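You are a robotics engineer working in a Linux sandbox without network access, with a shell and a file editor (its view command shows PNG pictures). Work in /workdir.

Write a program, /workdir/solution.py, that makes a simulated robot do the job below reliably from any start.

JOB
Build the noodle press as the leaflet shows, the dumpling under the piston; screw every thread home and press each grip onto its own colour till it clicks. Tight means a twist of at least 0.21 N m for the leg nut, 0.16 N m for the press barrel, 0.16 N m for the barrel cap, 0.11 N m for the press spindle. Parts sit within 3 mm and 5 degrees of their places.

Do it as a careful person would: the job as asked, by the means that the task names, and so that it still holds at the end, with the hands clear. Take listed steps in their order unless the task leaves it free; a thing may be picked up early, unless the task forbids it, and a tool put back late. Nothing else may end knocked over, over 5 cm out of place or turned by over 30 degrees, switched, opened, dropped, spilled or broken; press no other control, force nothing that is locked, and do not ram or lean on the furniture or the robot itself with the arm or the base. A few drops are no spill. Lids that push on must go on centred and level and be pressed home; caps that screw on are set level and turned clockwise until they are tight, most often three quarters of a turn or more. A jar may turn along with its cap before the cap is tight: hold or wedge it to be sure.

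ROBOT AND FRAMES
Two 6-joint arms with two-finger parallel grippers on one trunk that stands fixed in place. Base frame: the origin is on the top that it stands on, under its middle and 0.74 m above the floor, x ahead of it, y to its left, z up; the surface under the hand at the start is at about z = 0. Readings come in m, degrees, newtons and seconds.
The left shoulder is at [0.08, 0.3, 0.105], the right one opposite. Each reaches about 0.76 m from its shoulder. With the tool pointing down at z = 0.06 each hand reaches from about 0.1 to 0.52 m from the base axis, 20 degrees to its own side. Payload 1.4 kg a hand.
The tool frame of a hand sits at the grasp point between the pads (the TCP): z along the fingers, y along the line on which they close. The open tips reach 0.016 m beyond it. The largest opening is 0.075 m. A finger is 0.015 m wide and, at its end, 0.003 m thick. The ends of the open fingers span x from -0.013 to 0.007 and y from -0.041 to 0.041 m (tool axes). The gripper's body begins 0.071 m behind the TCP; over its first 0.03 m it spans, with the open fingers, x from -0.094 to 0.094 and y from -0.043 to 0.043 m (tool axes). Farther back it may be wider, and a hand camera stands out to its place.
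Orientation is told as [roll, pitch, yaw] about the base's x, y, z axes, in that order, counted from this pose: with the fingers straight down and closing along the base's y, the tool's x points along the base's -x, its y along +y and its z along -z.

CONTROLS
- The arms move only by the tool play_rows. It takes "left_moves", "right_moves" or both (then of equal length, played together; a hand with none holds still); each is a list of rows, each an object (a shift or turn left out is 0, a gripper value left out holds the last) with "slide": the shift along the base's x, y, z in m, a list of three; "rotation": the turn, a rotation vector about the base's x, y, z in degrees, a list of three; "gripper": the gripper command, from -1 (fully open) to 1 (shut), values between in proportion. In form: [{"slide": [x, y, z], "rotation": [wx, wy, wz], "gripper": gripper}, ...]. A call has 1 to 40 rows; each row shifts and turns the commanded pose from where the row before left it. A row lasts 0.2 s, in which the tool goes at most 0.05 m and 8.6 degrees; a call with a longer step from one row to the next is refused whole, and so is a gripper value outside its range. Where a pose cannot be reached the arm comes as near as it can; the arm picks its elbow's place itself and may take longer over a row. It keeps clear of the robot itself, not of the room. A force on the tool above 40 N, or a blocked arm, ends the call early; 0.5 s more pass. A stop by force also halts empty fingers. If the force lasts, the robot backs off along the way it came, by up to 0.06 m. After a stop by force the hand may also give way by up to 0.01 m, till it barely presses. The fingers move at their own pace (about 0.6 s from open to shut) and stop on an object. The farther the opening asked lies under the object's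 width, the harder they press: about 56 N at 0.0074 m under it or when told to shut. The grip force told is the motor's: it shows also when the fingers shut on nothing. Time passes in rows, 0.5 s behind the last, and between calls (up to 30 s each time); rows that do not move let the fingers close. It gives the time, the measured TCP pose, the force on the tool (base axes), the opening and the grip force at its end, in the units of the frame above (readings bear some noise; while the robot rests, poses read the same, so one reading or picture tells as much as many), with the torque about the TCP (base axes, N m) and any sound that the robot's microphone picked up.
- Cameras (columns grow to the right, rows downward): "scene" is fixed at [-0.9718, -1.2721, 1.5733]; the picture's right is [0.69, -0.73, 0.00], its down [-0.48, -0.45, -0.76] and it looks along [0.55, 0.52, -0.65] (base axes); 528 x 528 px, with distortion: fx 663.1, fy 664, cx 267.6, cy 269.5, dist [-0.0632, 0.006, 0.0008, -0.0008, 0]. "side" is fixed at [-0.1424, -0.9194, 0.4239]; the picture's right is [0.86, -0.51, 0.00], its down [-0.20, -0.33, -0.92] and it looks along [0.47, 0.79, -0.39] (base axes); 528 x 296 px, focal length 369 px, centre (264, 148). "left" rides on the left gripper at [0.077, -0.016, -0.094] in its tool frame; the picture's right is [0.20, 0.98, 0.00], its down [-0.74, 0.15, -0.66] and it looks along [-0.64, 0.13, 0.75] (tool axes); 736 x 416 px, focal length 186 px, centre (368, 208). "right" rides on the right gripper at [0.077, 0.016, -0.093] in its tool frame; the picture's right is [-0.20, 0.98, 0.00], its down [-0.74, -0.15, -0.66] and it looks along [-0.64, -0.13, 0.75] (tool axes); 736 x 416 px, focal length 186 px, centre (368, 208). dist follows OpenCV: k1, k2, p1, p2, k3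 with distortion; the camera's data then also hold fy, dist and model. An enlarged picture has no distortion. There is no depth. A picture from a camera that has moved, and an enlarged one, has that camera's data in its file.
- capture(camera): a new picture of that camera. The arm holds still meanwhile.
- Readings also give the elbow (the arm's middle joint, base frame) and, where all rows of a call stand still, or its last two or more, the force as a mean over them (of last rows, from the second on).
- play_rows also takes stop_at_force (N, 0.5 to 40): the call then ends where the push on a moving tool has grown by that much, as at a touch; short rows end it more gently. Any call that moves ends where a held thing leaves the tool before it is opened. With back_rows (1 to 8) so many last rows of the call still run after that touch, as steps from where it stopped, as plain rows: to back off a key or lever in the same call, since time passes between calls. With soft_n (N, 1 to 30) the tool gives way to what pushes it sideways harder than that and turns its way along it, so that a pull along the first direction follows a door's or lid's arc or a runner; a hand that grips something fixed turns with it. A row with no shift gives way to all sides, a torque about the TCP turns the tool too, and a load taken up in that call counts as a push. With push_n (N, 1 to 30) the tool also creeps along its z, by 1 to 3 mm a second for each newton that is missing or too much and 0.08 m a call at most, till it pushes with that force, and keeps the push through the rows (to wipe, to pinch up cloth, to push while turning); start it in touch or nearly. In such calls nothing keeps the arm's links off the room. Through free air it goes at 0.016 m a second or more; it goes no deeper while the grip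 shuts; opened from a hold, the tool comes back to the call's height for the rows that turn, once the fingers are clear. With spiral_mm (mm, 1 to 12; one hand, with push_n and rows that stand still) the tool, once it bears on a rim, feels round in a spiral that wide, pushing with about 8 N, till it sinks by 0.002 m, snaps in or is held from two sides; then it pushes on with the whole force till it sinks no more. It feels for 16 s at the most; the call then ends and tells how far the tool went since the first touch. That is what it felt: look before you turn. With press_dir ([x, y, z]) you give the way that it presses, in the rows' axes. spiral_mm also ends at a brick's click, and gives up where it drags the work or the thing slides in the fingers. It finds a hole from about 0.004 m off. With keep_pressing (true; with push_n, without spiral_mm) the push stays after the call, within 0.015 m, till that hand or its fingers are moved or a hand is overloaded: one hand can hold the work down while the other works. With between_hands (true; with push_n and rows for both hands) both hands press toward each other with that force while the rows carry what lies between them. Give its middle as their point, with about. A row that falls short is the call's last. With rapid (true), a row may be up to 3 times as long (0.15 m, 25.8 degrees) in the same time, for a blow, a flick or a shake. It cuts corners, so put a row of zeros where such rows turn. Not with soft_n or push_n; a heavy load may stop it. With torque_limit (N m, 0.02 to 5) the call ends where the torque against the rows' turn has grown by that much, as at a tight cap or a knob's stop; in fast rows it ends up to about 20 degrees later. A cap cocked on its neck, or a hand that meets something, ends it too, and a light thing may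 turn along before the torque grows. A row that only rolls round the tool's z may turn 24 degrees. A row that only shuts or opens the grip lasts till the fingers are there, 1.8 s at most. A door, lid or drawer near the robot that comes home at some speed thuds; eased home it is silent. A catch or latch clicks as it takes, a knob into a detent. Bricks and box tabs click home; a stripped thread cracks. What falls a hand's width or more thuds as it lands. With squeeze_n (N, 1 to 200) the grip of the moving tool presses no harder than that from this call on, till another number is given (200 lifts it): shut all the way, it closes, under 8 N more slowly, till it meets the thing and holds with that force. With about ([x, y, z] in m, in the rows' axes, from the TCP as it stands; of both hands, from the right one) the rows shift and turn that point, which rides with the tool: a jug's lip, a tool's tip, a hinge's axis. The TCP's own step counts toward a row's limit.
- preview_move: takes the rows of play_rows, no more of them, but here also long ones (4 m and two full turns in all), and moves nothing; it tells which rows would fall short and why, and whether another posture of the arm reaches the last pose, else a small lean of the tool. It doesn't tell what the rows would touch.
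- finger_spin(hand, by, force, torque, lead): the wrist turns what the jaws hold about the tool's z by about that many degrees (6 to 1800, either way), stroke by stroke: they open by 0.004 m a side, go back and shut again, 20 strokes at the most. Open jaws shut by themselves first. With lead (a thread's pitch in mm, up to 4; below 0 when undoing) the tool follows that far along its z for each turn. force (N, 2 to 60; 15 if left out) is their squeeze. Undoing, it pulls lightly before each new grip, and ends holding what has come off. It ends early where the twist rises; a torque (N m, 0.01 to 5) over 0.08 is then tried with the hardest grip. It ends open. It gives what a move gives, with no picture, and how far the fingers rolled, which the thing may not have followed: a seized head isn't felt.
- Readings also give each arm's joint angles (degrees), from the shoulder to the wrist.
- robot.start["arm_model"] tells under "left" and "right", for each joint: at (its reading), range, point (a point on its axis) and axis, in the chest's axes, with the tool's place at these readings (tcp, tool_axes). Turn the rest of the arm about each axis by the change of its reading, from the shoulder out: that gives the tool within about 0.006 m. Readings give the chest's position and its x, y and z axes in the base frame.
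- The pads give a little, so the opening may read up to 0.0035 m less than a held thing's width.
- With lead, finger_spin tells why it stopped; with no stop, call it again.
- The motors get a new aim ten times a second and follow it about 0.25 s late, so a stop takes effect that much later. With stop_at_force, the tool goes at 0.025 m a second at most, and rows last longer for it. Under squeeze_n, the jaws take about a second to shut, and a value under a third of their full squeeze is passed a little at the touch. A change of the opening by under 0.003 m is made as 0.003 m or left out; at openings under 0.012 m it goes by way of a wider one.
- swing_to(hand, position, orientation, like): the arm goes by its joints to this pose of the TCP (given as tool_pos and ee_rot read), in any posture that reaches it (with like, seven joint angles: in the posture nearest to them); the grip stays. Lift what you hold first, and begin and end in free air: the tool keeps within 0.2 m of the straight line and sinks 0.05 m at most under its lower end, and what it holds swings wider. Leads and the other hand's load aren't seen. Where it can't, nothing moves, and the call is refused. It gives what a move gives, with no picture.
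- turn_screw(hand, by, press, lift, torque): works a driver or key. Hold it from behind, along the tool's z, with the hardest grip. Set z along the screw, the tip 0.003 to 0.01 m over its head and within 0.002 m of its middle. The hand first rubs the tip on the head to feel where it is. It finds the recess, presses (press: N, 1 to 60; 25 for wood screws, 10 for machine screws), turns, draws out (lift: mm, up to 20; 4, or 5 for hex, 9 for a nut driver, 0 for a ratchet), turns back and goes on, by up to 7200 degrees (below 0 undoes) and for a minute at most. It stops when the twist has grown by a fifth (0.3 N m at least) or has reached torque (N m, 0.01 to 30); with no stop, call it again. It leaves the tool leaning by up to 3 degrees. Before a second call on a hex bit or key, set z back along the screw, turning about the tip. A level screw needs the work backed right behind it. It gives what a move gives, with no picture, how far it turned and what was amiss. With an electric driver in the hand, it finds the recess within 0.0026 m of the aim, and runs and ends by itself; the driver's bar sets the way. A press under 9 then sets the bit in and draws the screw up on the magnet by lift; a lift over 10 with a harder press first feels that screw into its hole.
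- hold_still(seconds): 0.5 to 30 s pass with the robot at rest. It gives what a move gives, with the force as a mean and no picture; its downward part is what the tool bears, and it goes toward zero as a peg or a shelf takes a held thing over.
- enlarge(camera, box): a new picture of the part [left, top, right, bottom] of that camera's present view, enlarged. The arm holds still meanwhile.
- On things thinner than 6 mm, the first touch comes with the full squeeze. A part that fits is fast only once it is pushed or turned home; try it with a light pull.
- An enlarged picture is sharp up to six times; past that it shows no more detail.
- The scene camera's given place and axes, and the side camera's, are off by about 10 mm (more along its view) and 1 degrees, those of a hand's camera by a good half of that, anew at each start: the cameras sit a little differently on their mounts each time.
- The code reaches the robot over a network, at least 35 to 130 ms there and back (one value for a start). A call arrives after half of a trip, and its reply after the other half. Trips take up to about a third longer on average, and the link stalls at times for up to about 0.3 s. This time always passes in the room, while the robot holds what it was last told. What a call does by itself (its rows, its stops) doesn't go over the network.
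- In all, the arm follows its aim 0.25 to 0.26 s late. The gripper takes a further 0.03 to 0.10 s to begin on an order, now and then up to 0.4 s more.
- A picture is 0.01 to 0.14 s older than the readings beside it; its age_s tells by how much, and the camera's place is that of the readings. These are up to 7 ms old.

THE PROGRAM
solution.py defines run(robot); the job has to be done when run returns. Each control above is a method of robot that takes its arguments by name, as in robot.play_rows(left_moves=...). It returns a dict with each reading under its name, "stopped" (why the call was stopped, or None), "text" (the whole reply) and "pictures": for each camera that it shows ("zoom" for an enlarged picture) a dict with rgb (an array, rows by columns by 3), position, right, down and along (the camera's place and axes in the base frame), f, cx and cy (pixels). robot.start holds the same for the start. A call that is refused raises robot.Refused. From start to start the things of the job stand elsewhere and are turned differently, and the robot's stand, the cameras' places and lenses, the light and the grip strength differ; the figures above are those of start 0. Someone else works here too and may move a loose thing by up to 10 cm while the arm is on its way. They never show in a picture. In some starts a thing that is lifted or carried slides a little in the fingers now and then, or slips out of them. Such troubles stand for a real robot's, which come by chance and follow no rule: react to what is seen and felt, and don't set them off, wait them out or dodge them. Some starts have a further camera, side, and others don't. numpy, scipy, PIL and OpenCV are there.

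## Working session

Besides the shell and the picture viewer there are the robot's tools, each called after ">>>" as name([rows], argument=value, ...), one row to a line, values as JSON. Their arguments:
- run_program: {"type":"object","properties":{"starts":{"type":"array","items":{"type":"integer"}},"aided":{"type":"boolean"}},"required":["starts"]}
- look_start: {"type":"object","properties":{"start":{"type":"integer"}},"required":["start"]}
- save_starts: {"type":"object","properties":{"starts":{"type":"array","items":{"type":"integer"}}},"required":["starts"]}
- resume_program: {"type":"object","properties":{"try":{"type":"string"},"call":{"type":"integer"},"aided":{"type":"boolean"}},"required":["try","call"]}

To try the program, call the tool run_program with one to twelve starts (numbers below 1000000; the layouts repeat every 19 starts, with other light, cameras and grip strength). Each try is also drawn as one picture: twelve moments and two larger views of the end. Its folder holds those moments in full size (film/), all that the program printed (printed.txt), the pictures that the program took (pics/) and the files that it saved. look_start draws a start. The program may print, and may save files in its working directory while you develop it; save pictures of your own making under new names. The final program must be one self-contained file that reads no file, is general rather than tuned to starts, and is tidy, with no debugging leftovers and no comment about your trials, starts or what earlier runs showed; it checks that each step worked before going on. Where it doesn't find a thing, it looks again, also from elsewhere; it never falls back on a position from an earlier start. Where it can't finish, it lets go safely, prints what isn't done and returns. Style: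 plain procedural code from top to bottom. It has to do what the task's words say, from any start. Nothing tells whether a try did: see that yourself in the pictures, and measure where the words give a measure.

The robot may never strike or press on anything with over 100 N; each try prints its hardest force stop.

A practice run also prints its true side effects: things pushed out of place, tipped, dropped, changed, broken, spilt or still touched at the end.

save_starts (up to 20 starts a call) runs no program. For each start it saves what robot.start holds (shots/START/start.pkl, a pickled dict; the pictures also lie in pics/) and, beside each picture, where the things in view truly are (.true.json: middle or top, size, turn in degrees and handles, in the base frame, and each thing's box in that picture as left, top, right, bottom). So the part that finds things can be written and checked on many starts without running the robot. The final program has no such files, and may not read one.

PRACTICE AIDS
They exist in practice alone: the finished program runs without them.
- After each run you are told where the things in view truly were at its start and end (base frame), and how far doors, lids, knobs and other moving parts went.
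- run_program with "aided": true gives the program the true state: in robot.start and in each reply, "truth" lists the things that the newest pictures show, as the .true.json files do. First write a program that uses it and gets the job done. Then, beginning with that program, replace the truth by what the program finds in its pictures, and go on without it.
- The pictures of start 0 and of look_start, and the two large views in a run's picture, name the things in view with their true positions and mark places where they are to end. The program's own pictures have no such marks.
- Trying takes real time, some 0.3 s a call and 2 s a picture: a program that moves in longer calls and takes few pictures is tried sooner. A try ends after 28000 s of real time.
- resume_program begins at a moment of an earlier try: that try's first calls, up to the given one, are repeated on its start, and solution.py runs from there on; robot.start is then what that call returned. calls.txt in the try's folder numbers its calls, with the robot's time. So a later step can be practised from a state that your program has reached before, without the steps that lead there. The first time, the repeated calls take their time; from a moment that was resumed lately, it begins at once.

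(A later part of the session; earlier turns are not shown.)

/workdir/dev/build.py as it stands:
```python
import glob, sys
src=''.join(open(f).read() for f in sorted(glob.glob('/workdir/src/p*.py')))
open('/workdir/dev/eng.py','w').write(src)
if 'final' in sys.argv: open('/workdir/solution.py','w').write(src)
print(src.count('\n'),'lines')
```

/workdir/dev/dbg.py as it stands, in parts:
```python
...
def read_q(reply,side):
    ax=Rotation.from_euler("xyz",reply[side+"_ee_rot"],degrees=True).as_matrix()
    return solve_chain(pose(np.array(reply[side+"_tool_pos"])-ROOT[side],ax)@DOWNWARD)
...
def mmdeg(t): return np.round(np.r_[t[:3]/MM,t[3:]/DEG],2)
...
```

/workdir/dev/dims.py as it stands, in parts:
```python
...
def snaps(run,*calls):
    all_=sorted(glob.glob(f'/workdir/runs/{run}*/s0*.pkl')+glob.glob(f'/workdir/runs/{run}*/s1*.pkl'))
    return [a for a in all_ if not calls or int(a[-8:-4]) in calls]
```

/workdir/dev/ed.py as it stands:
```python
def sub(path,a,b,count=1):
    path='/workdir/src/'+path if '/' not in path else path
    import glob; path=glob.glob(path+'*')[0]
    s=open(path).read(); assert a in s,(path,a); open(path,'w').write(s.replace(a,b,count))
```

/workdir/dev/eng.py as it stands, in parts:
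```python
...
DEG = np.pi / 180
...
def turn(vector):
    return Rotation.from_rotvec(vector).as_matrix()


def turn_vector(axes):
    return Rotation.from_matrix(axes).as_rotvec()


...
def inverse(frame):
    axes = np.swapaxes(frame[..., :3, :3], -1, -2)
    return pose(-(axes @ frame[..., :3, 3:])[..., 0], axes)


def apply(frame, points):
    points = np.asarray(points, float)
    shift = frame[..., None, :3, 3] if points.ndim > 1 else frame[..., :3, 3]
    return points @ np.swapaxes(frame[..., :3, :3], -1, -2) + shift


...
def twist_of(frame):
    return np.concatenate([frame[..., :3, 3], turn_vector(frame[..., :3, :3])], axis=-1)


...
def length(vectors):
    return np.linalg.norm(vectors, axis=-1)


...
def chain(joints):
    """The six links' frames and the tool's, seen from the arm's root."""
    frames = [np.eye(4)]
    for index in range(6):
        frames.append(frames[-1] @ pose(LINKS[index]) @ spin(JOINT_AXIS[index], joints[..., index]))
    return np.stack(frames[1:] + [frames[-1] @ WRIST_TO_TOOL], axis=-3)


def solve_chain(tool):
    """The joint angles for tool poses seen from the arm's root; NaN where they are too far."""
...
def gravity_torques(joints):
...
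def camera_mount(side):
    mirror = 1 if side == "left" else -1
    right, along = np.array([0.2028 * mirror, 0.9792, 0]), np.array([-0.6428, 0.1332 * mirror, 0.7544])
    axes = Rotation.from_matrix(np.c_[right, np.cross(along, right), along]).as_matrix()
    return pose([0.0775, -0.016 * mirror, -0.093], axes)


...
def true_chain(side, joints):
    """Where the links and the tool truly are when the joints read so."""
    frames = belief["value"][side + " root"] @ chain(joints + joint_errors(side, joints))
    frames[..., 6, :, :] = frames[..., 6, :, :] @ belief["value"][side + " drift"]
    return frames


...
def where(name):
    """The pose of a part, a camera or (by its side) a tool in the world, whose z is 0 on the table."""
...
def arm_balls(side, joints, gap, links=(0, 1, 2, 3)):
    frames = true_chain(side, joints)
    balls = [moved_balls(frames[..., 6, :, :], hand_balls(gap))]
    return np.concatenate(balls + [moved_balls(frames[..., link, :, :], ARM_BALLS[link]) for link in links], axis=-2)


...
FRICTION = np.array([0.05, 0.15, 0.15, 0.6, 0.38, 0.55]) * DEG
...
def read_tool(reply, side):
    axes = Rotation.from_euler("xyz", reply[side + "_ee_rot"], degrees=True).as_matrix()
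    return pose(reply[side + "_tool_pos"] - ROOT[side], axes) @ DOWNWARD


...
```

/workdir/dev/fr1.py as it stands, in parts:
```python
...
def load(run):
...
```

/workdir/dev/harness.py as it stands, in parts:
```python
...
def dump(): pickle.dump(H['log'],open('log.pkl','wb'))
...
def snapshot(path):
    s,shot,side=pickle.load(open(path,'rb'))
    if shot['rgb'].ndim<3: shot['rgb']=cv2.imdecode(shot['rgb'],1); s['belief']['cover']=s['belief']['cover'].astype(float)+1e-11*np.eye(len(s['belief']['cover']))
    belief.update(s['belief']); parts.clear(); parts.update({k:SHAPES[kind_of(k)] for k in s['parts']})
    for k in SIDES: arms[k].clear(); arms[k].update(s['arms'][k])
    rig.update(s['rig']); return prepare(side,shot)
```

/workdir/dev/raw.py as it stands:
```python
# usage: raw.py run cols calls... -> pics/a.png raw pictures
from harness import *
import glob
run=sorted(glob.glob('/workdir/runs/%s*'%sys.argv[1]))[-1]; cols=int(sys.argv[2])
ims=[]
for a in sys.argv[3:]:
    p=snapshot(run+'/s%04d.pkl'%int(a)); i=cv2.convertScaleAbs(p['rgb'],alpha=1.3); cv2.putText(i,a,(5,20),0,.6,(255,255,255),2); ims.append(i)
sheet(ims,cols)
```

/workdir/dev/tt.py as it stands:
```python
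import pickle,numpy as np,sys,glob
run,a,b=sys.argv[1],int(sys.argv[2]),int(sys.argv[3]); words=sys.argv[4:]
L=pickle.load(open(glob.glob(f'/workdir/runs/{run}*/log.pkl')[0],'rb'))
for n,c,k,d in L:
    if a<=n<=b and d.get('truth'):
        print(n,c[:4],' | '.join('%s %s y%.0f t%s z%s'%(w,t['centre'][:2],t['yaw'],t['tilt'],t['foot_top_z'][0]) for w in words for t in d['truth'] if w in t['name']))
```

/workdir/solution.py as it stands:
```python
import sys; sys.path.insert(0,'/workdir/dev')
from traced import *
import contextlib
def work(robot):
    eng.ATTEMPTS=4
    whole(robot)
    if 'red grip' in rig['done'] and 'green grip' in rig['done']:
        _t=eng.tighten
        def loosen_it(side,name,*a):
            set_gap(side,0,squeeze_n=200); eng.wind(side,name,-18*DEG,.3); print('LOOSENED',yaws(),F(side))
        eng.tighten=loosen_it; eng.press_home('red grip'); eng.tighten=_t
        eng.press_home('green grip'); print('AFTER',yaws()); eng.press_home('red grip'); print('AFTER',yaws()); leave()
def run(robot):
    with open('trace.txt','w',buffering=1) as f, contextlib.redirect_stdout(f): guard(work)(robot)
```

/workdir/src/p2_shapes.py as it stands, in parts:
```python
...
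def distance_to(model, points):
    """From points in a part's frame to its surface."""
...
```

View /workdir/pics/a.png

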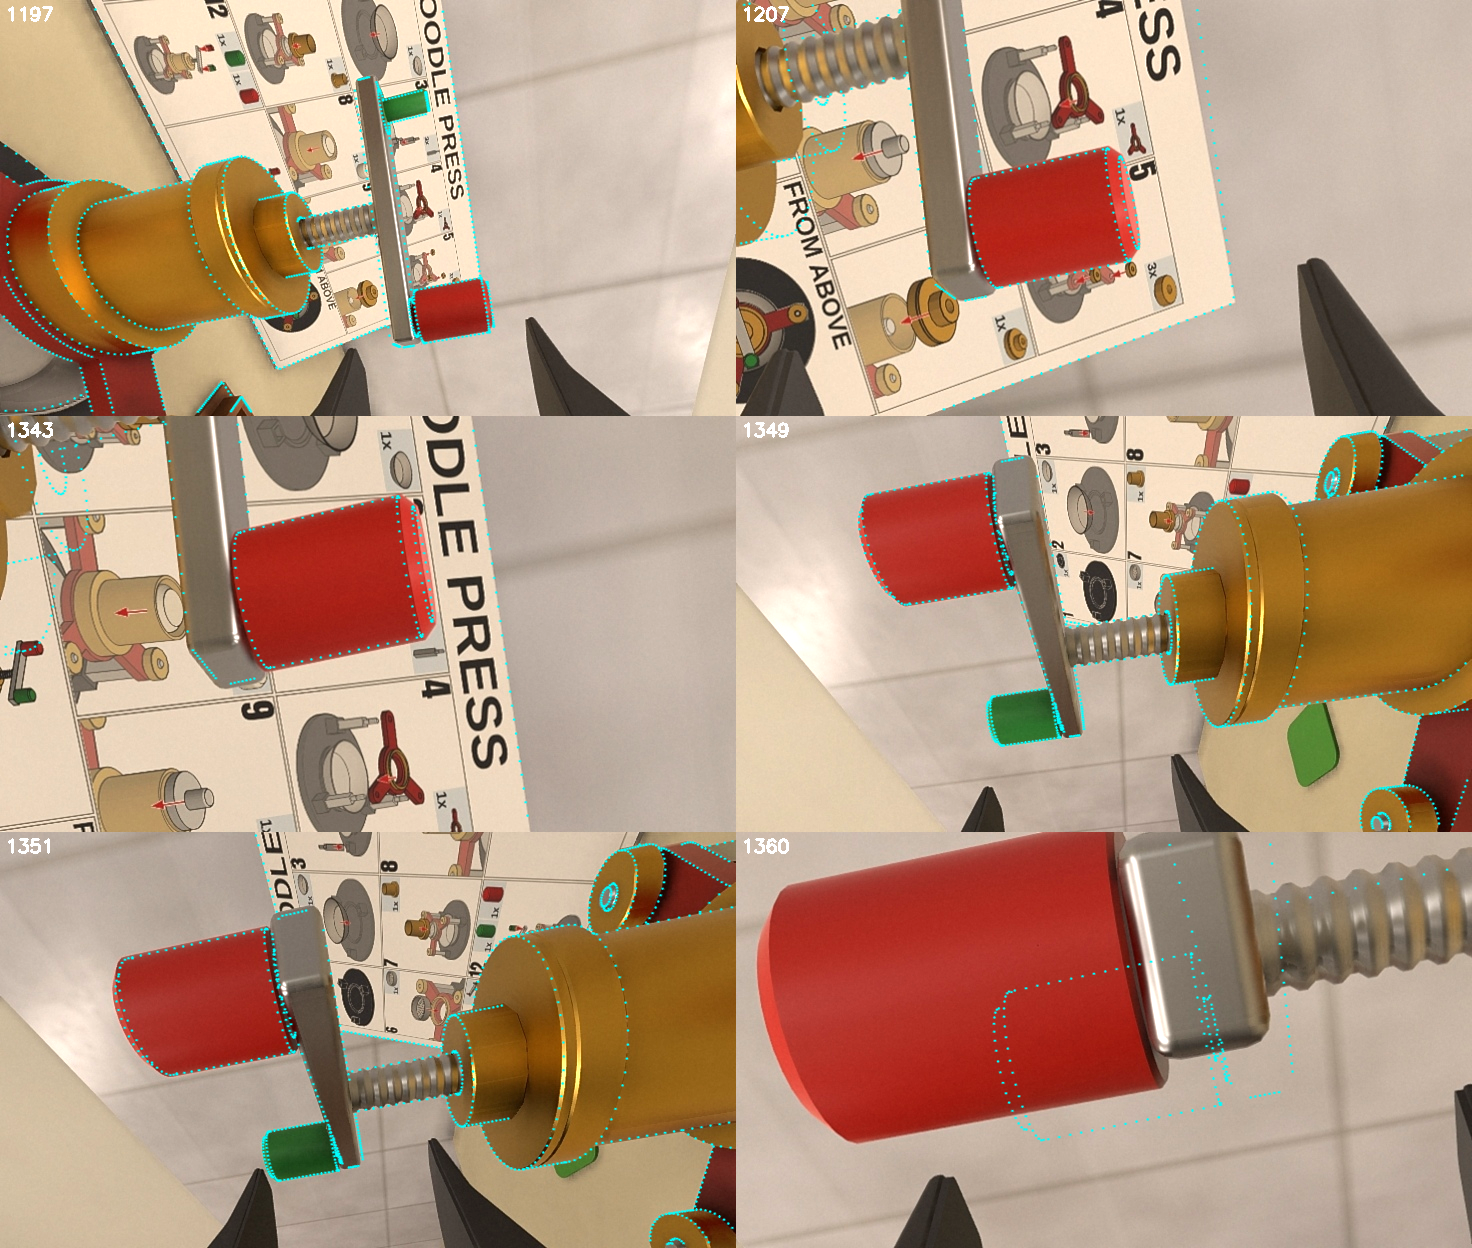

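```bash
cd /workdir/dev && cat > t1.py <<'E'
from dims import *
L={n:(c,k,d) for n,c,k,d in pickle.load(open('/workdir/runs/066_start3/log.pkl','rb'))}
for n in (1188,1195,1197,1207,1235,1312,1314,1322,1331,1333,1343,1349,1351):
    pic=snapshot(snaps('066',n)[0]); s=pic['side']
    d=L[n][2]; z=d['pictures']['zoom']
    print(n,s,(arms[s]['joints']/DEG).round(1),'age',z.get('age_s'),'sp',mmdeg(twist_of(belief['value']['spindle'])).round(1),'drift',mmdeg(twist_of(belief['value'][s+' drift'])).round(1),'cap',(where('cap')[:3,3]/MM).round(1),'cam',mmdeg(twist_of(inverse(camera_mount(s))@belief['value'][s+' camera'])).round(1), 'off',(belief['value'][s+' offsets']/DEG).round(1))
E
python t1.py; python tt.py 066 1195 1208 "press spindle" "barrel cap" "red spindle grip" | cut -c1-250 | head -20
```

```text
1188 right [  1.5 -64.3  45.7 -55.9   6.2   0.2] age 0.017 sp [  2.2   2.5   6.4  -0.3  -0.1 -81.4] drift [-0.5 -0.5 -0.   0.1  0.  -0. ] cap [ 341.1 -239.   162.6] cam [-2.7 -1.7 -3.2 -0.3  0.3  0.2] off [ 0.1  0.6 -0.5 -2.4 -0.5  1.1]
1195 right [-36.7 -82.2  73.6 -79.3  42.3 -91.4] age 0.046 sp [  1.8   1.5   6.4  -0.3  -0.  -80.8] drift [ 0.8 -1.3 -0.2  0.   0.2 -0.1] cap [ 340.9 -239.6  162.6] cam [-2.6 -1.5 -3.3 -0.3  0.3  0.2] off [ 0.1  0.5 -0.5 -2.4 -0.5  1.1]
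1197 right [-27.1 -72.9  73.1 -86.4  33.9 -90. ] age 0.041 sp [  1.6   1.4   6.3  -0.2   0.  -80.5] drift [ 0.7 -1.2 -0.5 -0.   0.2 -0.1] cap [ 340.9 -239.7  162.6] cam [-2.6 -1.5 -3.3 -0.3  0.3  0.2] off [ 0.1  0.5 -0.5 -2.4 -0.5  1.1]
1207 right [-62.4 -69.7  62.  -51.8  79.5 -64.6] age 0.023 sp [  2.    2.3  -2.4  -1.5   3.3 -72.7] drift [ 0.1  0.8  0.  -0.2  0.  -0.1] cap [ 340.8 -239.8  162.6] cam [-2.6 -1.6 -3.2 -0.3  0.3  0.2] off [ 0.1  0.5 -0.5 -2.4 -0.5  1.1]
1235 right [  24.5  -46.1   57.7 -100.5  -10.8    1.9] age 0.037 sp [  1.8  -0.3   5.5   0.6  -0.5 -77.2] drift [ 0.4 -0.  -0.1 -0.   0.  -0. ] cap [ 340.9 -240.   162.6] cam [-2.6 -1.6 -3.2 -0.3  0.3  0.2] off [ 0.1  0.6 -0.6 -2.4 -0.5  1.1]
1312 right [  47.6  -50.5   70.8 -106.   -37.6   86.9] age 0.035 sp [  1.2   0.1   6.6   0.8  -0.5 -78.2] drift [ 0.2  1.8 -0.1 -0.3  0.   0. ] cap [ 341.1 -239.1  162.6] cam [-2.7 -1.5 -3.3 -0.3  0.3  0.2] off [ 0.2  0.5 -0.7 -2.4 -0.5  1.1]
1314 right [  42.9  -43.7   69.4 -112.9  -33.6   88.3] age 0.026 sp [  0.5  -0.2   6.5   0.6  -0.4 -78.1] drift [ 0.3  0.5 -0.1 -0.2 -0.  -0. ] cap [ 340.8 -238.9  162.6] cam [-2.7 -1.5 -3.3 -0.3  0.3  0.2] off [ 0.2  0.6 -0.6 -2.4 -0.5  1.1]
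1322 right [ 66.2 -42.   50.9 -65.4 -56.1  57.8] age 0.038 sp [  0.6  -0.2   6.1   0.7  -0.4 -78.6] drift [ 0.4 -0.5 -0.1  0.1  0.  -0. ] cap [ 340.7 -238.8  162.6] cam [-2.7 -1.5 -3.2 -0.3  0.3  0.2] off [ 0.2  0.6 -0.6 -2.3 -0.5  1.1]
1331 right [-36.1 -77.3  72.2 -81.5  44.8 -89.9] age 0.044 sp [  0.7   0.3   5.9   0.7  -0.4 -78.2] drift [ 1.  -0.9  0.2  0.1  0.1 -0.2] cap [ 340.8 -239.1  162.6] cam [-2.6 -1.4 -3.4 -0.3  0.3  0.2] off [ 0.2  0.5 -0.6 -2.4 -0.5  1.1]
1333 right [-27.4 -70.6  73.  -87.2  36.5 -90.3] age 0.045 sp [  0.8   0.3   5.8   0.7  -0.4 -78.2] drift [ 1.2 -0.5 -0.1  0.   0.2 -0.2] cap [ 340.9 -239.3  162.6] cam [-2.6 -1.4 -3.4 -0.3  0.3  0.2] off [ 0.2  0.5 -0.6 -2.4 -0.5  1.1]
1343 right [-59.8 -24.8  42.6 -24.1  86.9  -8.6] age 0.023 sp [  6.4   1.4   0.8  -1.2   2.3 -61.4] drift [-0.3  0.1  0.1 -0.1 -0.   0.1] cap [ 340.8 -239.3  162.6] cam [-2.6 -1.4 -3.4 -0.3  0.3  0.2] off [ 0.2  0.5 -0.6 -2.4 -0.5  1.1]
1349 right [ 46.1 -62.9  76.9 -99.7 -27.7  91.4] age 0.042 sp [  0.2   0.6   6.3   0.9   0.2 -61.2] drift [ 0.9  0.6  0.  -0.1  0.   0. ] cap [ 340.7 -239.1  162.6] cam [-2.7 -1.4 -3.4 -0.3  0.3  0.2] off [ 0.2  0.5 -0.7 -2.3 -0.5  1.1]
1351 right [  37.   -53.    72.6 -103.9  -18.3   89.4] age 0.039 sp [  0.1   0.7   6.    0.9   0.2 -61.1] drift [ 0.3  2.3 -0.1 -0.2  0.1  0. ] cap [ 340.8 -239.1  162.6] cam [-2.7 -1.4 -3.4 -0.3  0.3  0.2] off [ 0.2  0.5 -0.7 -2.3 -0.5  1.1]
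1195 enla press spindle [0.344, -0.235] y54 t0 z0.168 | barrel cap [0.344, -0.235] y-118 t0 z0.162 | red spindle grip [0.32, -0.27] y178 t0 z0.23
1196 play press spindle [0.344, -0.235] y54 t0 z0.168 | barrel cap [0.344, -0.235] y-118 t0 z0.162 | red spindle grip [0.32, -0.27] y178 t0 z0.23
1197 enla press spindle [0.344, -0.235] y54 t0 z0.168 | barrel cap [0.344, -0.235] y-118 t0 z0.162 | red spindle grip [0.32, -0.27] y178 t0 z0.23
1198 play press spindle [0.344, -0.235] y54 t0 z0.168 | barrel cap [0.344, -0.235] y-118 t0 z0.162 | red spindle grip [0.32, -0.27] y178 t0 z0.23
1199 play press spindle [0.344, -0.235] y54 t0 z0.168 | barrel cap [0.344, -0.235] y-118 t0 z0.162 | red spindle grip [0.32, -0.27] y178 t0 z0.23
1200 play press spindle [0.344, -0.235] y54 t0 z0.168 | barrel cap [0.344, -0.235] y-118 t0 z0.162 | red spindle grip [0.32, -0.27] y178 t0 z0.23
1201 play press spindle [0.344, -0.235] y54 t0 z0.168 | barrel cap [0.344, -0.235] y-118 t0 z0.162 | red spindle grip [0.32, -0.27] y178 t0 z0.23
1202 play press spindle [0.344, -0.235] y55 t0 z0.168 | barrel cap [0.344, -0.235] y-118 t0 z0.162 | red spindle grip [0.32, -0.27] y178 t0 z0.229
1203 play press spindle [0.343, -0.235] y54 t0 z0.168 | barrel cap [0.343, -0.235] y-119 t0 z0.162 | red spindle grip [0.319, -0.269] y176 t0 z0.229
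1204 play press spindle [0.344, -0.235] y54 t0 z0.168 | barrel cap [0.344, -0.235] y-118 t0 z0.162 | red spindle grip [0.319, -0.269] y176 t0 z0.229
1205 play press spindle [0.344, -0.235] y54 t0 z0.168 | barrel cap [0.344, -0.235] y-118 t0 z0.162 | red spindle grip [0.319, -0.269] y176 t0 z0.229
1206 play press spindle [0.344, -0.235] y54 t0 z0.168 | barrel cap [0.344, -0.235] y-118 t0 z0.162 | red spindle grip [0.319, -0.269] y176 t0 z0.229
1207 enla press spindle [0.344, -0.235] y54 t0 z0.168 | barrel cap [0.344, -0.235] y-118 t0 z0.162 | red spindle grip [0.319, -0.269] y176 t0 z0.229
1208 play press spindle [0.344, -0.235] y54 t0 z0.168 | barrel cap [0.344, -0.235] y-118 t0 z0.162 | red spindle grip [0.319, -0.269] y176 t0 z0.229
```

```bash
cd /workdir/dev && cat > t1.py <<'E'
from dims import *
L={n:(c,k,d) for n,c,k,d in pickle.load(open('/workdir/runs/066_start3/log.pkl','rb'))}
for n in (1196,1205,1206,1321,1341,1342,1348,1350,1352):
    d=L[n][2]
    print(n,(read_q(d,'right')/DEG).round(1),d['right_joint angles'],d['right_tool_pos'],d['right_ee_rot'])
E
python t1.py; grep -n "\[13[3-5]" ../runs/066_start3/trace.txt | cut -c1-200
```

```text
1196 [-27.1 -72.9  73.1 -86.4  33.9 -90. ] [-27.1, -73.0, 0.0, 163.1, 3.6, 56.2, 90.0] [0.2969, -0.2761, 0.2297] [86.9, 2.1, -83.3]
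1205 [-26.6 -80.8  72.5 -79.   30.1 -90. ] [-26.7, -80.7, 0.0, 162.6, 11.0, 59.8, 90.0] [0.2833, -0.2759, 0.2323] [87.6, 1.4, -86.5]
1206 [-62.4 -69.7  62.  -51.8  79.5 -64.6] [-62.4, -69.7, 0.0, 151.9, 38.3, 10.5, 64.5] [0.2362, -0.2685, 0.2397] [84.7, 4.6, -71.9]
1321 [ 66.2 -42.   50.9 -65.4 -56.1  57.8] [66.2, -41.9, 0.0, 140.9, 24.6, 146.1, -57.8] [0.284, -0.1857, 0.2277] [-72.0, -3.2, 94.4]
1341 [ -44.9  -43.2   70.6 -116.8   71.6  -92. ] [-45.0, -43.1, 0.0, 160.6, -26.8, 18.4, 92.0] [0.3012, -0.2982, 0.2386] [89.8, 2.6, -63.4]
1342 [-59.8 -24.8  42.6 -24.1  86.9  -8.6] [-59.8, -24.8, 0.0, 132.5, 65.9, 3.1, 8.6] [0.2673, -0.3255, 0.2462] [86.9, 2.3, -60.3]
1348 [ 46.1 -62.9  76.9 -99.7 -27.7  91.4] [46.1, -62.9, 0.0, 167.0, -9.8, 117.6, -91.5] [0.3084, -0.2094, 0.2102] [-86.2, 3.4, 108.6]
1350 [  37.   -53.    72.6 -103.9  -18.3   89.4] [36.9, -53.1, 0.0, 162.6, -13.8, 108.2, -89.4] [0.3379, -0.2085, 0.2162] [-84.6, 1.2, 108.7]
1352 [  33.9  -43.2   70.5 -111.5  -15.    87.7] [33.8, -43.1, 0.0, 160.5, -21.6, 105.0, -87.7] [0.3621, -0.2002, 0.214] [-84.4, -0.8, 108.7]
389:   [1339 t1951] wind -18/-18 tilt 90 z168.6 F[ 2  8 -2] T-0.20 g36.4 [([0.343, -0.236], 72.0, 0, 0.168)]
391:   [1343 t1956] pinch green grip right [72.0, -118.0, 31.0, -89.0] []
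392:   [1355 t1973] tighten spindle [46.0, -126.0, 24.0, -97.0]
393:   [1357 t1976] wind 2/3 tilt 87 z168.6 F[-10  -3   0] T0.23 g8.0 [([0.351, -0.219], 46.0, 3, 0.168)]
394:   [1357 t1976] nip 2.0 twist 0.61 F[-10  -3   0] T0.23 g8.0 [46.0, -126.0, 23.0, -97.0]
395:   [1357 t1976] tightened True twist 0.61 F[-10  -3   0] T0.23 g8.0 [46.0, -126.0, 23.0, -97.0]
```

```bash
cd /workdir/dev && cat > t1.py <<'E'
from dims import *
L={n:(c,k,d) for n,c,k,d in pickle.load(open('/workdir/runs/066_start3/log.pkl','rb'))}
pic=snapshot(snaps('066',1351)[0]); s='right'
j0=arms[s]['joints'].copy(); j1=read_q(L[1352][2],s)
np.set_printoptions(precision=1)
for u in (0,.3,.6,1):
    j=j0+(j1-j0)*u; T=true_chain(s,j)[6]
    print(u,'red axis',apply(inverse(T)@where('red grip'),np.array([[0,0,-.009],[0,0,.028]])).round(4)/MM,'green',apply(inverse(T)@where('green grip'),np.array([[0,0,-.009],[0,0,.028]])).ravel()/MM,'shaft',apply(inverse(T)@where('spindle'),np.array([0,0,.04]))/MM)
    balls=arm_balls(s,j,.06)
    for k in ('spindle','cap','barrel','red grip','green grip','plate','nut 1','nut 2','nut 3'):
        d=distance_to(parts[k],apply(inverse(where(k)),balls[:,:3]))-balls[:,3]
        if d.min()<.02: print('    ',k,'%.1f'%(d.min()/MM),apply(inverse(T),balls[d.argmin(),:3])/MM)
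for n in range(1350,1358): print(n,L[n][2].get('right_wrist_force'),L[n][2].get('right_ft_torque'))
E
python t1.py;  python tt.py 066 1350 1358 "press spindle" "barrel cap" "red spindle grip" | cut -c1-250 | head -20
```

```text
0 red axis [[ 65.6   9.5 -15.9]
 [ 66.9 -27.5 -17.2]] green [ -2.3   4.6  34.4  -1.3 -32.3  32.7] shaft [31.2 20.   9.4]
     spindle 17.5 [ -1.3 -32.   14. ]
     cap 9.6 [ 4.7 32.3  9. ]
     barrel 18.2 [  1.5  35.5 -15. ]
     green grip 6.7 [ -1.3 -32.   14. ]
0.3 red axis [[ 66.1   8.2 -24. ]
 [ 67.2 -28.8 -25.5]] green [ -1.8   3.7  26.3  -1.1 -33.3  24.4] shaft [31.9 18.8  1.4]
     spindle 10.9 [ -1.3 -32.   14. ]
     cap 9.5 [ 4. 33.  3.]
     barrel 15.5 [  1.5  35.5 -15. ]
     green grip -1.1 [ -1.3 -32.   14. ]
0.6 red axis [[ 66.5   6.2 -32.5]
 [ 67.3 -30.7 -34.2]] green [ -1.4   1.9  17.9  -1.  -35.   15.7] shaft [32.4 17.  -7. ]
     spindle 6.4 [ -1.3 -32.   14. ]
     cap 7.5 [ -1.  38. -28.]
     barrel 12.3 [ -1.  38. -28.]
     green grip -2.2 [ -9.  -32.3   9. ]
1 red axis [[ 66.4   4.7 -43.1]
 [ 66.6 -32.3 -44.9]] green [ -1.5   1.2   7.3  -1.6 -35.7   5.1] shaft [ 32.4  15.9 -17.6]
     spindle 5.5 [ -2.2 -32.3   9. ]
     cap 4.2 [ -1.  38. -28.]
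     barrel 8.7 [ -1.  38. -28.]
     green grip -3.4 [ -3. -34.  -5.]
1350 [-1.7, -0.2, -1.7] [-0.07, 0.09, -0.01]
1351 None None
1352 [-13.9, -0.4, -4.0] [0.11, -0.2, -0.11]
1353 [-11.7, -1.3, -7.8] [0.28, -0.44, -0.09]
1354 [-8.6, -1.4, -7.5] [0.36, -0.41, -0.01]
1355 [-12.1, -3.2, -7.5] [0.22, -0.28, -0.08]
1356 [-9.8, -0.7, 0.3] [0.33, -0.38, -0.12]
1357 [-10.2, -2.9, -0.3] [0.13, -0.27, 0.23]
1350 play press spindle [0.344, -0.235] y72 t0 z0.168 | barrel cap [0.344, -0.235] y-118 t0 z0.162 | red spindle grip [0.331, -0.275] y-166 t0 z0.229
1351 enla press spindle [0.344, -0.235] y72 t0 z0.168 | barrel cap [0.344, -0.235] y-118 t0 z0.162 | red spindle grip [0.331, -0.275] y-166 t0 z0.229
1352 play press spindle [0.348, -0.224] y46 t1 z0.169 | barrel cap [0.347, -0.224] y-126 t1 z0.163 | red spindle grip [0.32, -0.254] y169 t1 z0.231
1353 play press spindle [0.349, -0.222] y46 t2 z0.169 | barrel cap [0.349, -0.222] y-126 t2 z0.163 | red spindle grip [0.321, -0.252] y169 t2 z0.232
1354 play press spindle [0.349, -0.222] y46 t2 z0.169 | barrel cap [0.348, -0.223] y-126 t2 z0.163 | red spindle grip [0.321, -0.252] y169 t2 z0.232
1355 play press spindle [0.35, -0.222] y46 t2 z0.169 | barrel cap [0.349, -0.222] y-126 t2 z0.163 | red spindle grip [0.322, -0.252] y169 t2 z0.232
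1356 play press spindle [0.35, -0.221] y46 t2 z0.169 | barrel cap [0.349, -0.222] y-126 t2 z0.163 | red spindle grip [0.322, -0.251] y169 t2 z0.232
1357 play press spindle [0.351, -0.219] y46 t3 z0.168 | barrel cap [0.35, -0.22] y-126 t2 z0.163 | red spindle grip [0.323, -0.249] y168 t3 z0.233
1358 play press spindle [0.35, -0.218] y44 t2 z0.168 | barrel cap [0.349, -0.219] y-129 t2 z0.163 | red spindle grip [0.321, -0.247] y166 t2 z0.232
```

```bash
cd /workdir/dev && cat > t1.py <<'E'
from dims import *
L={n:(c,k,d) for n,c,k,d in pickle.load(open('/workdir/runs/066_start3/log.pkl','rb'))}
np.set_printoptions(precision=1)
for n,ms,g in ((1349,(1348,1350),'green grip'),(1351,(1350,1352),'green grip'),(1312,(1311,1313),'green grip'),(1314,(1313,1315,1316),'green grip'),(1195,(1194,1196),'red grip'),(1197,(1196,1198,1199,1200,1201),'red grip')):
  pic=snapshot(snaps('066',n)[0]); s='right'
  print(n,g,'on spindle',mmdeg(twist_of(belief['value'][g])).round(1),'bias',arms[s]['bias']/DEG,'aim-joints',(arms[s]['aim']-arms[s]['joints'])/DEG)
  for m in ms:
    if 'right_tool_pos' not in L[m][2]: continue
    T=true_chain(s,read_q(L[m][2],s))[6]
    print('   ',m,apply(inverse(T)@where(g),np.array([[0,0,-.009],[0,0,.028]])).ravel()/MM, read_q(L[m][2],s)/DEG)
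E
python t1.py
```

```text
1349 green grip on spindle [42.7 -0.2 62.3 -0.8  0.2 44.8] bias [ 0.3  0.9  1.2 -1.9 -1.9 -3. ] aim-joints [-1.2  0.8  0.4 -4.3  2.   0.4]
    1348 [  4.3   0.2  62.8   6.4 -36.7  62.1] [ 46.1 -62.9  76.9 -99.7 -27.7  91.4]
    1350 [ -4.    6.4  34.5  -3.1 -30.6  32.9] [  37.   -53.    72.6 -103.9  -18.3   89.4]
1351 green grip on spindle [42.5 -0.1 62.4 -0.8  0.2 44.8] bias [-0.7  1.5  1.5 -3.1 -0.8 -2.7] aim-joints [ 0.6 -0.3 -0.3 -2.   0.2 -0.6]
    1350 [ -2.3   4.6  34.4  -1.3 -32.3  32.7] [  37.   -53.    72.6 -103.9  -18.3   89.4]
    1352 [ -1.5   1.2   7.3  -1.6 -35.7   5.1] [  33.9  -43.2   70.5 -111.5  -15.    87.7]
1312 green grip on spindle [42.6  0.  63.4 -0.3  0.4 44.8] bias [-1.1  0.2  1.4 -4.   0.4 -2.7] aim-joints [ 0.4  1.3 -0.2 -1.5 -0.9  0.6]
    1311 [ -1.1  14.8  56.9  -1.4 -22.2  56.5] [  47.6  -50.5   70.8 -106.   -37.6   86.9]
    1313 [ -2.4  17.7  34.4  -2.2 -19.3  34.4] [  42.9  -43.7   69.4 -112.9  -33.6   88.3]
1314 green grip on spindle [42.3  0.  62.3 -0.5  0.2 44.8] bias [-0.7  1.2  1.2 -5.2 -0.4 -2.2] aim-joints [ 0.3 -0.  -0.2  0.1  0.1 -0.3]
    1313 [ -1.2  20.5  34.7  -1.  -16.5  34.6] [  42.9  -43.7   69.4 -112.9  -33.6   88.3]
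    1315 [ -1.9  20.    6.3  -1.9 -17.    6.5] [  38.   -34.7   67.2 -120.3  -28.8   88.4]
    1316 [  0.1  19.3   5.1   0.2 -17.7   5.1] [  38.1  -34.2   67.  -120.3  -28.7   88.4]
1195 red grip on spindle [-42.2  -0.3  63.2   0.2   0.3  14.7] bias [ 0.2  1.3 -0.6  0.7 -1.9 -3.4] aim-joints [-1.   2.  -0.7 -0.   3.6  1.5]
    1194 [  3.9 -19.2  55.2   4.2  17.8  55.9] [-36.7 -82.2  73.6 -79.3  42.3 -91.4]
    1196 [  2.4 -16.8  32.2   2.3  20.2  32. ] [-27.1 -72.9  73.1 -86.4  33.9 -90. ]
1197 red grip on spindle [-42.   -0.4  63.3   0.2   0.2  14.6] bias [-0.8  3.2 -1.3  0.7  0.6 -2. ] aim-joints [-1.2 -0.3 -0.1 -0.   2.2 -0.3]
    1196 [  3.1 -16.9  32.9   3.1  20.1  32.7] [-27.1 -72.9  73.1 -86.4  33.9 -90. ]
    1198 [  3.3 -17.3   1.8   3.3  19.7   1.6] [-18.5 -61.5  72.8 -97.6  25.1 -90.3]
    1199 [  3.  -16.7   4.    2.9  20.3   4. ] [-19.5 -62.   73.3 -98.1  26.8 -90.3]
    1200 [  2.5 -20.    4.7   2.4  17.    4.8] [-19.7 -62.1  72.6 -97.4  27.1 -90.4]
    1201 [  2.2 -18.    4.6   2.2  19.    4.6] [-19.4 -62.2  73.  -97.5  26.8 -90.3]
```

```bash
cd /workdir/dev && cat > t2.py <<'E'
from dims import *
np.set_printoptions(precision=2)
for run in ('066','065','064','063'):
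  X=[];Y=[];J=[];S=[];AJ=[]
  last=None
  for f in snaps(run):
    s,shot,side=pickle.load(open(f,'rb')); a=s['arms'][side]
    if last is not None and np.allclose(last,a['joints'],atol=1e-3): continue
    last=a['joints']
    if any(s['belief']['parent'][k]==side for k in s['parts']) and length(a['force'])>5: continue
    J.append(a['joints']); Y.append((solve_chain(a['told'])-a['joints'])/DEG); X.append(gravity_torques(a['joints'])); S.append(a['slack']); AJ.append((a['aim']-a['joints'])/DEG)
  if not X: continue
  X,Y,J,S,AJ=map(np.array,(X,Y,J,S,AJ)); print(run,len(X),'aim-joints rms',np.sqrt((AJ**2).mean(0)))
  F=chain(J)[:,5]; ax=F[:,:3,2]
  tx=(np.cross(F[:,:3,0],-UP)*ax).sum(1); 
  for j in range(6):
    A=np.c_[np.ones(len(X)),S[:,j],X[:,j] if j<5 else tx]
    ok=np.isfinite(Y[:,j]); c=np.linalg.lstsq(A[ok],Y[ok,j],rcond=None)[0]; r=Y[ok,j]-A[ok]@c
    print('  j',j+1,'std %.2f'%Y[ok,j].std(),'coef',c,'res %.2f'%r.std(),'torque range',np.percentile(A[:,2],[2,98]))
  pickle.dump((X,Y,J,S),open('/tmp/droop%s.pkl'%run,'wb'))
E
python t2.py
```

```text
066 214 aim-joints rms [0.38 0.53 0.55 0.9  0.62 1.  ]
  j 1 std 0.41 coef [ 0.03 -0.07  0.  ] res 0.40 torque range [0. 0.]
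  j 2 std 0.94 coef [ 0.82  0.11 -0.1 ] res 0.87 torque range [-1.85 11.23]
  j 3 std 1.06 coef [ 1.57  0.09 -0.37] res 1.04 torque range [4.08 5.98]
  j 4 std 1.77 coef [-0.03  0.52  0.3 ] res 1.69 torque range [-0.27  1.36]
  j 5 std 1.02 coef [-0.64  0.09  0.13] res 1.02 torque range [-0.26  0.34]
  j 6 std 1.81 coef [-2.54  0.56 -0.06] res 1.74 torque range [-0.99  1.  ]
065 204 aim-joints rms [0.26 0.27 0.36 0.44 0.41 0.69]
  j 1 std 0.27 coef [-0.12 -0.03  0.  ] res 0.27 torque range [0. 0.]
  j 2 std 0.73 coef [-0.02  0.11 -0.01] res 0.73 torque range [-1.18 10.82]
  j 3 std 0.56 coef [-0.79  0.04  0.14] res 0.55 torque range [3.76 5.43]
  j 4 std 0.72 coef [ 0.21  0.32 -0.17] res 0.64 torque range [-0.44  1.33]
  j 5 std 0.58 coef [-0.01  0.28 -0.83] res 0.50 torque range [-0.19  0.25]
  j 6 std 1.40 coef [-1.13  0.29  0.6 ] res 1.37 torque range [-0.49  0.51]
064 28 aim-joints rms [0.29 0.35 0.42 0.6  0.31 0.4 ]
  j 1 std 0.22 coef [0.02 0.05 0.  ] res 0.22 torque range [0. 0.]
  j 2 std 0.25 coef [ 0.04 -0.03 -0.  ] res 0.25 torque range [1.1  5.05]
  j 3 std 0.31 coef [ 2.64  0.04 -0.58] res 0.26 torque range [3.86 4.88]
  j 4 std 0.43 coef [-0.08  0.34  0.29] res 0.26 torque range [-0.32  0.57]
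  j 5 std 0.60 coef [-0.    0.5  -0.32] res 0.29 torque range [-0.31  0.23]
  j 6 std 0.70 coef [0.06 0.66 0.17] res 0.28 torque range [-0.44  0.52]
063 71 aim-joints rms [0.72 0.88 0.77 0.8  0.7  0.83]
  j 1 std 1.00 coef [ 0.06 -0.11  0.  ] res 0.99 torque range [0. 0.]
  j 2 std 1.59 coef [ 0.18 -0.02 -0.13] res 1.54 torque range [-0.17 10.53]
  j 3 std 1.45 coef [ 3.91  0.23 -0.78] res 1.31 torque range [3.44 5.83]
  j 4 std 1.96 coef [-0.58  0.98  1.52] res 1.49 torque range [-0.5   1.22]
  j 5 std 1.12 coef [-0.89  0.5   1.81] res 1.02 torque range [-0.2   0.24]
  j 6 std 2.15 coef [ 1.49  1.04 -0.68] res 1.91 torque range [-0.51  0.53]
```

```bash
cd /workdir/dev && cat > t2.py <<'E'
from dims import *
np.set_printoptions(precision=1)
L=pickle.load(open('/workdir/runs/066_start3/log.pkl','rb'))
# integrate all rows from the start, re-anchoring only at stops
for side in ('right',):
  told=None; out=[]
  for n,c,k,d in L:
    if side+'_tool_pos' not in d: continue
    R=read_tool({a:np.array(b) if a.endswith('pos') else b for a,b in d.items()},side)
    rows=k.get(side+'_moves')
    if told is None: told=R.copy(); continue
    if not rows: continue
    for r in rows:
        told[:3,3]+=r.get('slide',[0,0,0]); told[:3,:3]=turn(np.array(r.get('rotation',[0,0,0.]))*DEG)@told[:3,:3]
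    e=np.r_[(told[:3,3]-R[:3,3])/MM,turn_vector(R[:3,:3].T@told[:3,:3])/DEG]
    if d['stopped']: told=R.copy()
    out.append((n,len(rows),e,d['stopped'],np.array(d[side+'_wrist_force']),k))
  last=0
  for n,m,e,st,F,k in out:
    if st or (m>8 and n-last>12): print(n,m,e,str(st)[:60] if st else '',F); last=n
E
python t2.py
```

```text
20 10 [ 0.6 -3.8  1.7  0.1  0.8 -0.8]  [1.7 2.1 1.3]
35 16 [-2.3  1.2  0.   0.6  0.4  0.9]  [ 0.2  0.3 -1.8]
61 15 [ 1.7 -0.1  2.9 -0.2  1.   0.4]  [ 0.3 -2.3  1.1]
88 10 [-1.2 -3.5 -2.3 -0.4 -0.7 -0.4]  [ 1.2 -1.7  1.9]
110 15 [-0.9 -2.8  0.4  0.6  1.   0.4]  [ 1.   1.6 -0.3]
136 11 [-2.4 -0.6 -0.5  0.5  0.2  0.6]  [2.3 1.2 0.6]
151 10 [ 2.2 -0.6  1.4  0.6 -0.7  0.5]  [-1.8 -1.1 -2.3]
176 9 [-2.9 -2.1  2.4  0.5  0.1  0.5]  [ 1.4  1.4 -0.6]
209 10 [ 1.6 -2.4  0.9 -0.  -1.   1. ]  [ 1.6 -1.7 -0.2]
223 10 [ 1.  -1.2  1.1  0.1 -0.4  0.6]  [ 2.2 -0.4  0. ]
261 16 [-0.8 -0.1 -3.  -0.2  0.6  0.3]  [-3.2 -1.5 10.5]
283 18 [-3.7  0.2  1.7 -0.6  0.  -0.3]  [ 0.1  0.1 -1.6]
296 15 [ 0.3 -0.4 -0.2 -0.4  0.   1.5]  [-0.2  0.   0.1]
310 15 [-2.2 -1.1 -0.3  0.  -0.2 -0.7]  [0.7 0.9 0.4]
320 15 [-8.7  0.6 -1.1  2.2  2.7 83.1] stopped in row 10 (right hand): the torque grew by the amoun [-2.4 -0.4  0.3]
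343 12 [ 2.   2.6 -0.7  0.5 -0.8  3.8]  [1.4 0.4 1.5]
360 12 [-0.6  2.8 -0.5 -0.9  0.1  2.5]  [-3.7 -0.9 -3.9]
391 13 [ 2.7  2.4 -0.3 -0.8 -0.2  4.1]  [1.9 0.8 1.7]
404 14 [ 3.1  4.   0.1 -0.4  0.5  4.4]  [ 2.2 -0.9  2.2]
418 13 [ 4.   0.9 -0.2 -0.8 -0.7  4.6]  [1.  1.2 1.2]
425 13 [ 5.7 -0.4 -1.3  5.5 -1.  51.2] stopped in row 10 (right hand): the torque grew by the amoun [-5.8  0.3 -2. ]
442 14 [ 1.7 -0.2 -1.1  0.7 -0.1  4.1]  [ 1.6 -0.2  1.9]
466 9 [-1.   0.1  0.4  0.4  0.6  2.3]  [0.7 1.  0.6]
479 15 [-1.   1.  -0.2  0.1  0.1  2.3]  [2.1 1.5 0.1]
492 16 [ 4.5  1.9  0.2 -0.   1.   6. ] stopped in row 16 (right hand): the torque grew by the amoun [-1.3  0.5  1.2]
513 20 [ 0.8 -2.  -0.8  0.5 -0.6  1.4]  [0.3 0.7 0.2]
531 15 [-1.9  0.   0.6 -0.3  0.1  0.1]  [-2.8  0.4 -3.3]
546 11 [ 3.6  2.4  1.2  0.5 -1.   1.2]  [-3.3 -4.  -1.2]
562 17 [ 1.6  4.1  6.5 -0.5 -1.9 -0.7]  [ 2.5 -0.4 -2.1]
576 12 [ 0.7 -1.2 -0.3  0.1 -0.3  2.1]  [0.8 0.1 0.2]
588 13 [ 0.1 -1.  -0.6  3.8 -0.1 28.5] stopped in row 11 (right hand): the torque grew by the amoun [-2.4  1.4  1.3]
606 14 [-0.1  4.2 -0.3 -0.2 -0.3  4.3]  [-2.2 -0.9  0.4]
621 9 [-2.   0.2  0.8  0.3 -0.   2.9]  [-0.4  1.2 -2.6]
643 9 [ 1.5 -3.2  2.2  0.9 -0.9  2.9]  [ 2.5 -0.6 -0.3]
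677 10 [ 4.  -1.5  1.1  0.1 -0.7  2.7]  [-3.3  2.  -2.2]
691 13 [-1.4  3.   1.6  0.7  0.1  3.6]  [2.7 0.1 0.1]
729 10 [ 3.3  6.8 -0.1 -0.9  1.1  4.8]  [-3.  -5.1 -1.5]
758 10 [ -0.4   3.  -39.1  -0.4  -0.9   2.8]  [0.3 0.7 1.5]
771 10 [ -0.8   2.1 -37.4  -0.2  -0.8   2.4]  [-1.  -1.1 -0.9]
775 11 [ -1.8   0.1 -37.6   6.5  -0.5  13. ] stopped in row 11 (right hand): the torque grew by the amoun [0.2 2.  1.5]
802 10 [ 3.4 -2.   1.4  0.9 -1.   2.6]  [-1.   1.9  0.7]
823 22 [ 4.1  1.8  0.2  0.7 -1.   5.2]  [-4.9  0.   3.5]
836 13 [ 0.3  0.1  1.5  1.1 -0.9  1.6]  [-0.1  0.1  1.6]
851 12 [ 0.8  0.5  2.7 -0.  -0.9  1.5]  [-0.3  1.  -1.8]
871 23 [-0.   0.7  1.3  0.8 -1.   1.5]  [ 1.7 -0.6  2.7]
888 9 [ 1.6  0.9  3.2  0.  -0.3  1.7]  [-0.6  1.8 -1. ]
905 19 [-2.4 -0.3  0.7  0.1 -0.2  1.8]  [-0.6  1.8 -2.8]
919 24 [-1.4  0.6  1.9  0.6 -0.7  2.1]  [ 0.2  2.  -1.4]
933 21 [-1.2  1.6  2.3  0.3 -0.7  2. ]  [ 0.1  1.3 -1. ]
947 17 [ 0.1  0.2  2.8  0.3 -0.9  1.5]  [-1.3  0.5 -1.2]
961 12 [ 1.2  0.5  4.3 -0.1 -0.5  1.5]  [-1.1  1.6 -1. ]
974 12 [ 1.6  0.1  1.9  1.2 -1.   1.2]  [ 0.1 -0.6  1.1]
976 10 [  7.6 -22.7   1.   68.2  17.1  67.7] stopped in row 4 (right hand): the torque grew by the amount [-0.7  0.5  0. ]
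1004 12 [ 5.4 -3.2  1.3  2.9  0.4  4.1]  [-4.8  2.  -1.2]
1023 17 [ 5.  -1.5  3.2  2.4 -0.2  4.1]  [3.5 2.9 1.1]
1037 13 [ 4.1 -2.   0.7  2.   1.4  3. ]  [-0.6 -1.5 -0.9]
1053 16 [ 3.6  0.3  1.1  2.2 -0.2  4.4]  [0.6 0.8 0. ]
1121 14 [ 1.7 -2.1 -0.2  2.6  0.4  4.6]  [ 2.7  2.7 -1. ]
1141 27 [ 2.2  0.4  4.4  1.5 -0.5  4.1]  [ 0.  -1.1 -0.8]
1194 10 [ 2.3 -0.8  2.7  1.5  1.1  3.9]  [1.6 1.7 2.1]
1210 14 [ 0.1 -6.5 -0.9  2.6  0.5  3. ]  [-1.   3.4  0.1]
1232 22 [ 4.1 -2.7  4.6  2.3 -0.1  3.2]  [ 0.2 -0.4  1.8]
1305 15 [ 3.  -3.7 -1.4  1.3  1.4  2.7]  [ 1.2 -0.1 -0.3]
1325 14 [3.8 0.5 0.5 1.8 1.2 4.2]  [-1.2  1.8 -1.9]
1339 10 [ 4.  -2.8  3.1  1.4  0.4  3.2]  [ 1.7  7.9 -1.6]
1362 9 [ 2.8 -2.8  1.   1.4  1.2  2.7]  [ 0.2 -0.2 -2.1]
```

```bash
cd /workdir && PYTHONPATH=dev python - <<'E'
from ed import sub
sub('p5','''    arm.update({"told": chain(arm["joints"])[6], "aim": arm["joints"], "bias": np.zeros(6), "way": 0.0})''','''    arm.update({"told": arm["joints"], "aim": arm["joints"], "way": 0.0})''')
sub('p5','''    """The poses, from the last one told, that take the joints through these readings in spite of their friction."""''',
'''    """The poses, from the last one told, that take the joints through these readings in spite of their friction.

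    A miss of the last aim, the more so after a long way, is taken to show where the command truly stands.
    """''')
sub('p5','''    arm["bias"] = arm["bias"] + np.clip(gain * (arm["aim"] - arm["joints"]), -limit, limit)
''','''    told = arm["told"] - np.clip(gain * (arm["aim"] - arm["joints"]), -limit, limit)
''')
sub('p5','''    tools = np.concatenate([arm["told"][None], chain(joints + arm["bias"] + FRICTION * leads[1:])[:, 6]])
    arm.update({"told": tools[-1], "aim": joints[-1], "way": length(steps).sum()})
    return tools
''','''    commands = np.vstack([told, joints + FRICTION * leads[1:]])
    arm.update({"told": commands[-1], "aim": joints[-1], "way": length(steps).sum()})
    return chain(commands)[:, 6]
''')
sub('p1','''JOINT_LOW = np.array([-170, -86, -86, -176, -86, -116]) * DEG
JOINT_HIGH = np.array([170, 116, 83, -3, 86, 116]) * DEG''','''JOINT_LOW = np.array([-170, -86, -86, -176, -72, -116]) * DEG
JOINT_HIGH = np.array([170, 116, 83, -3, 72, 116]) * DEG''')
E
python dev/build.py
cd dev && python raw.py 066 2 1349 909 816 679
```

```text
2482 lines
```

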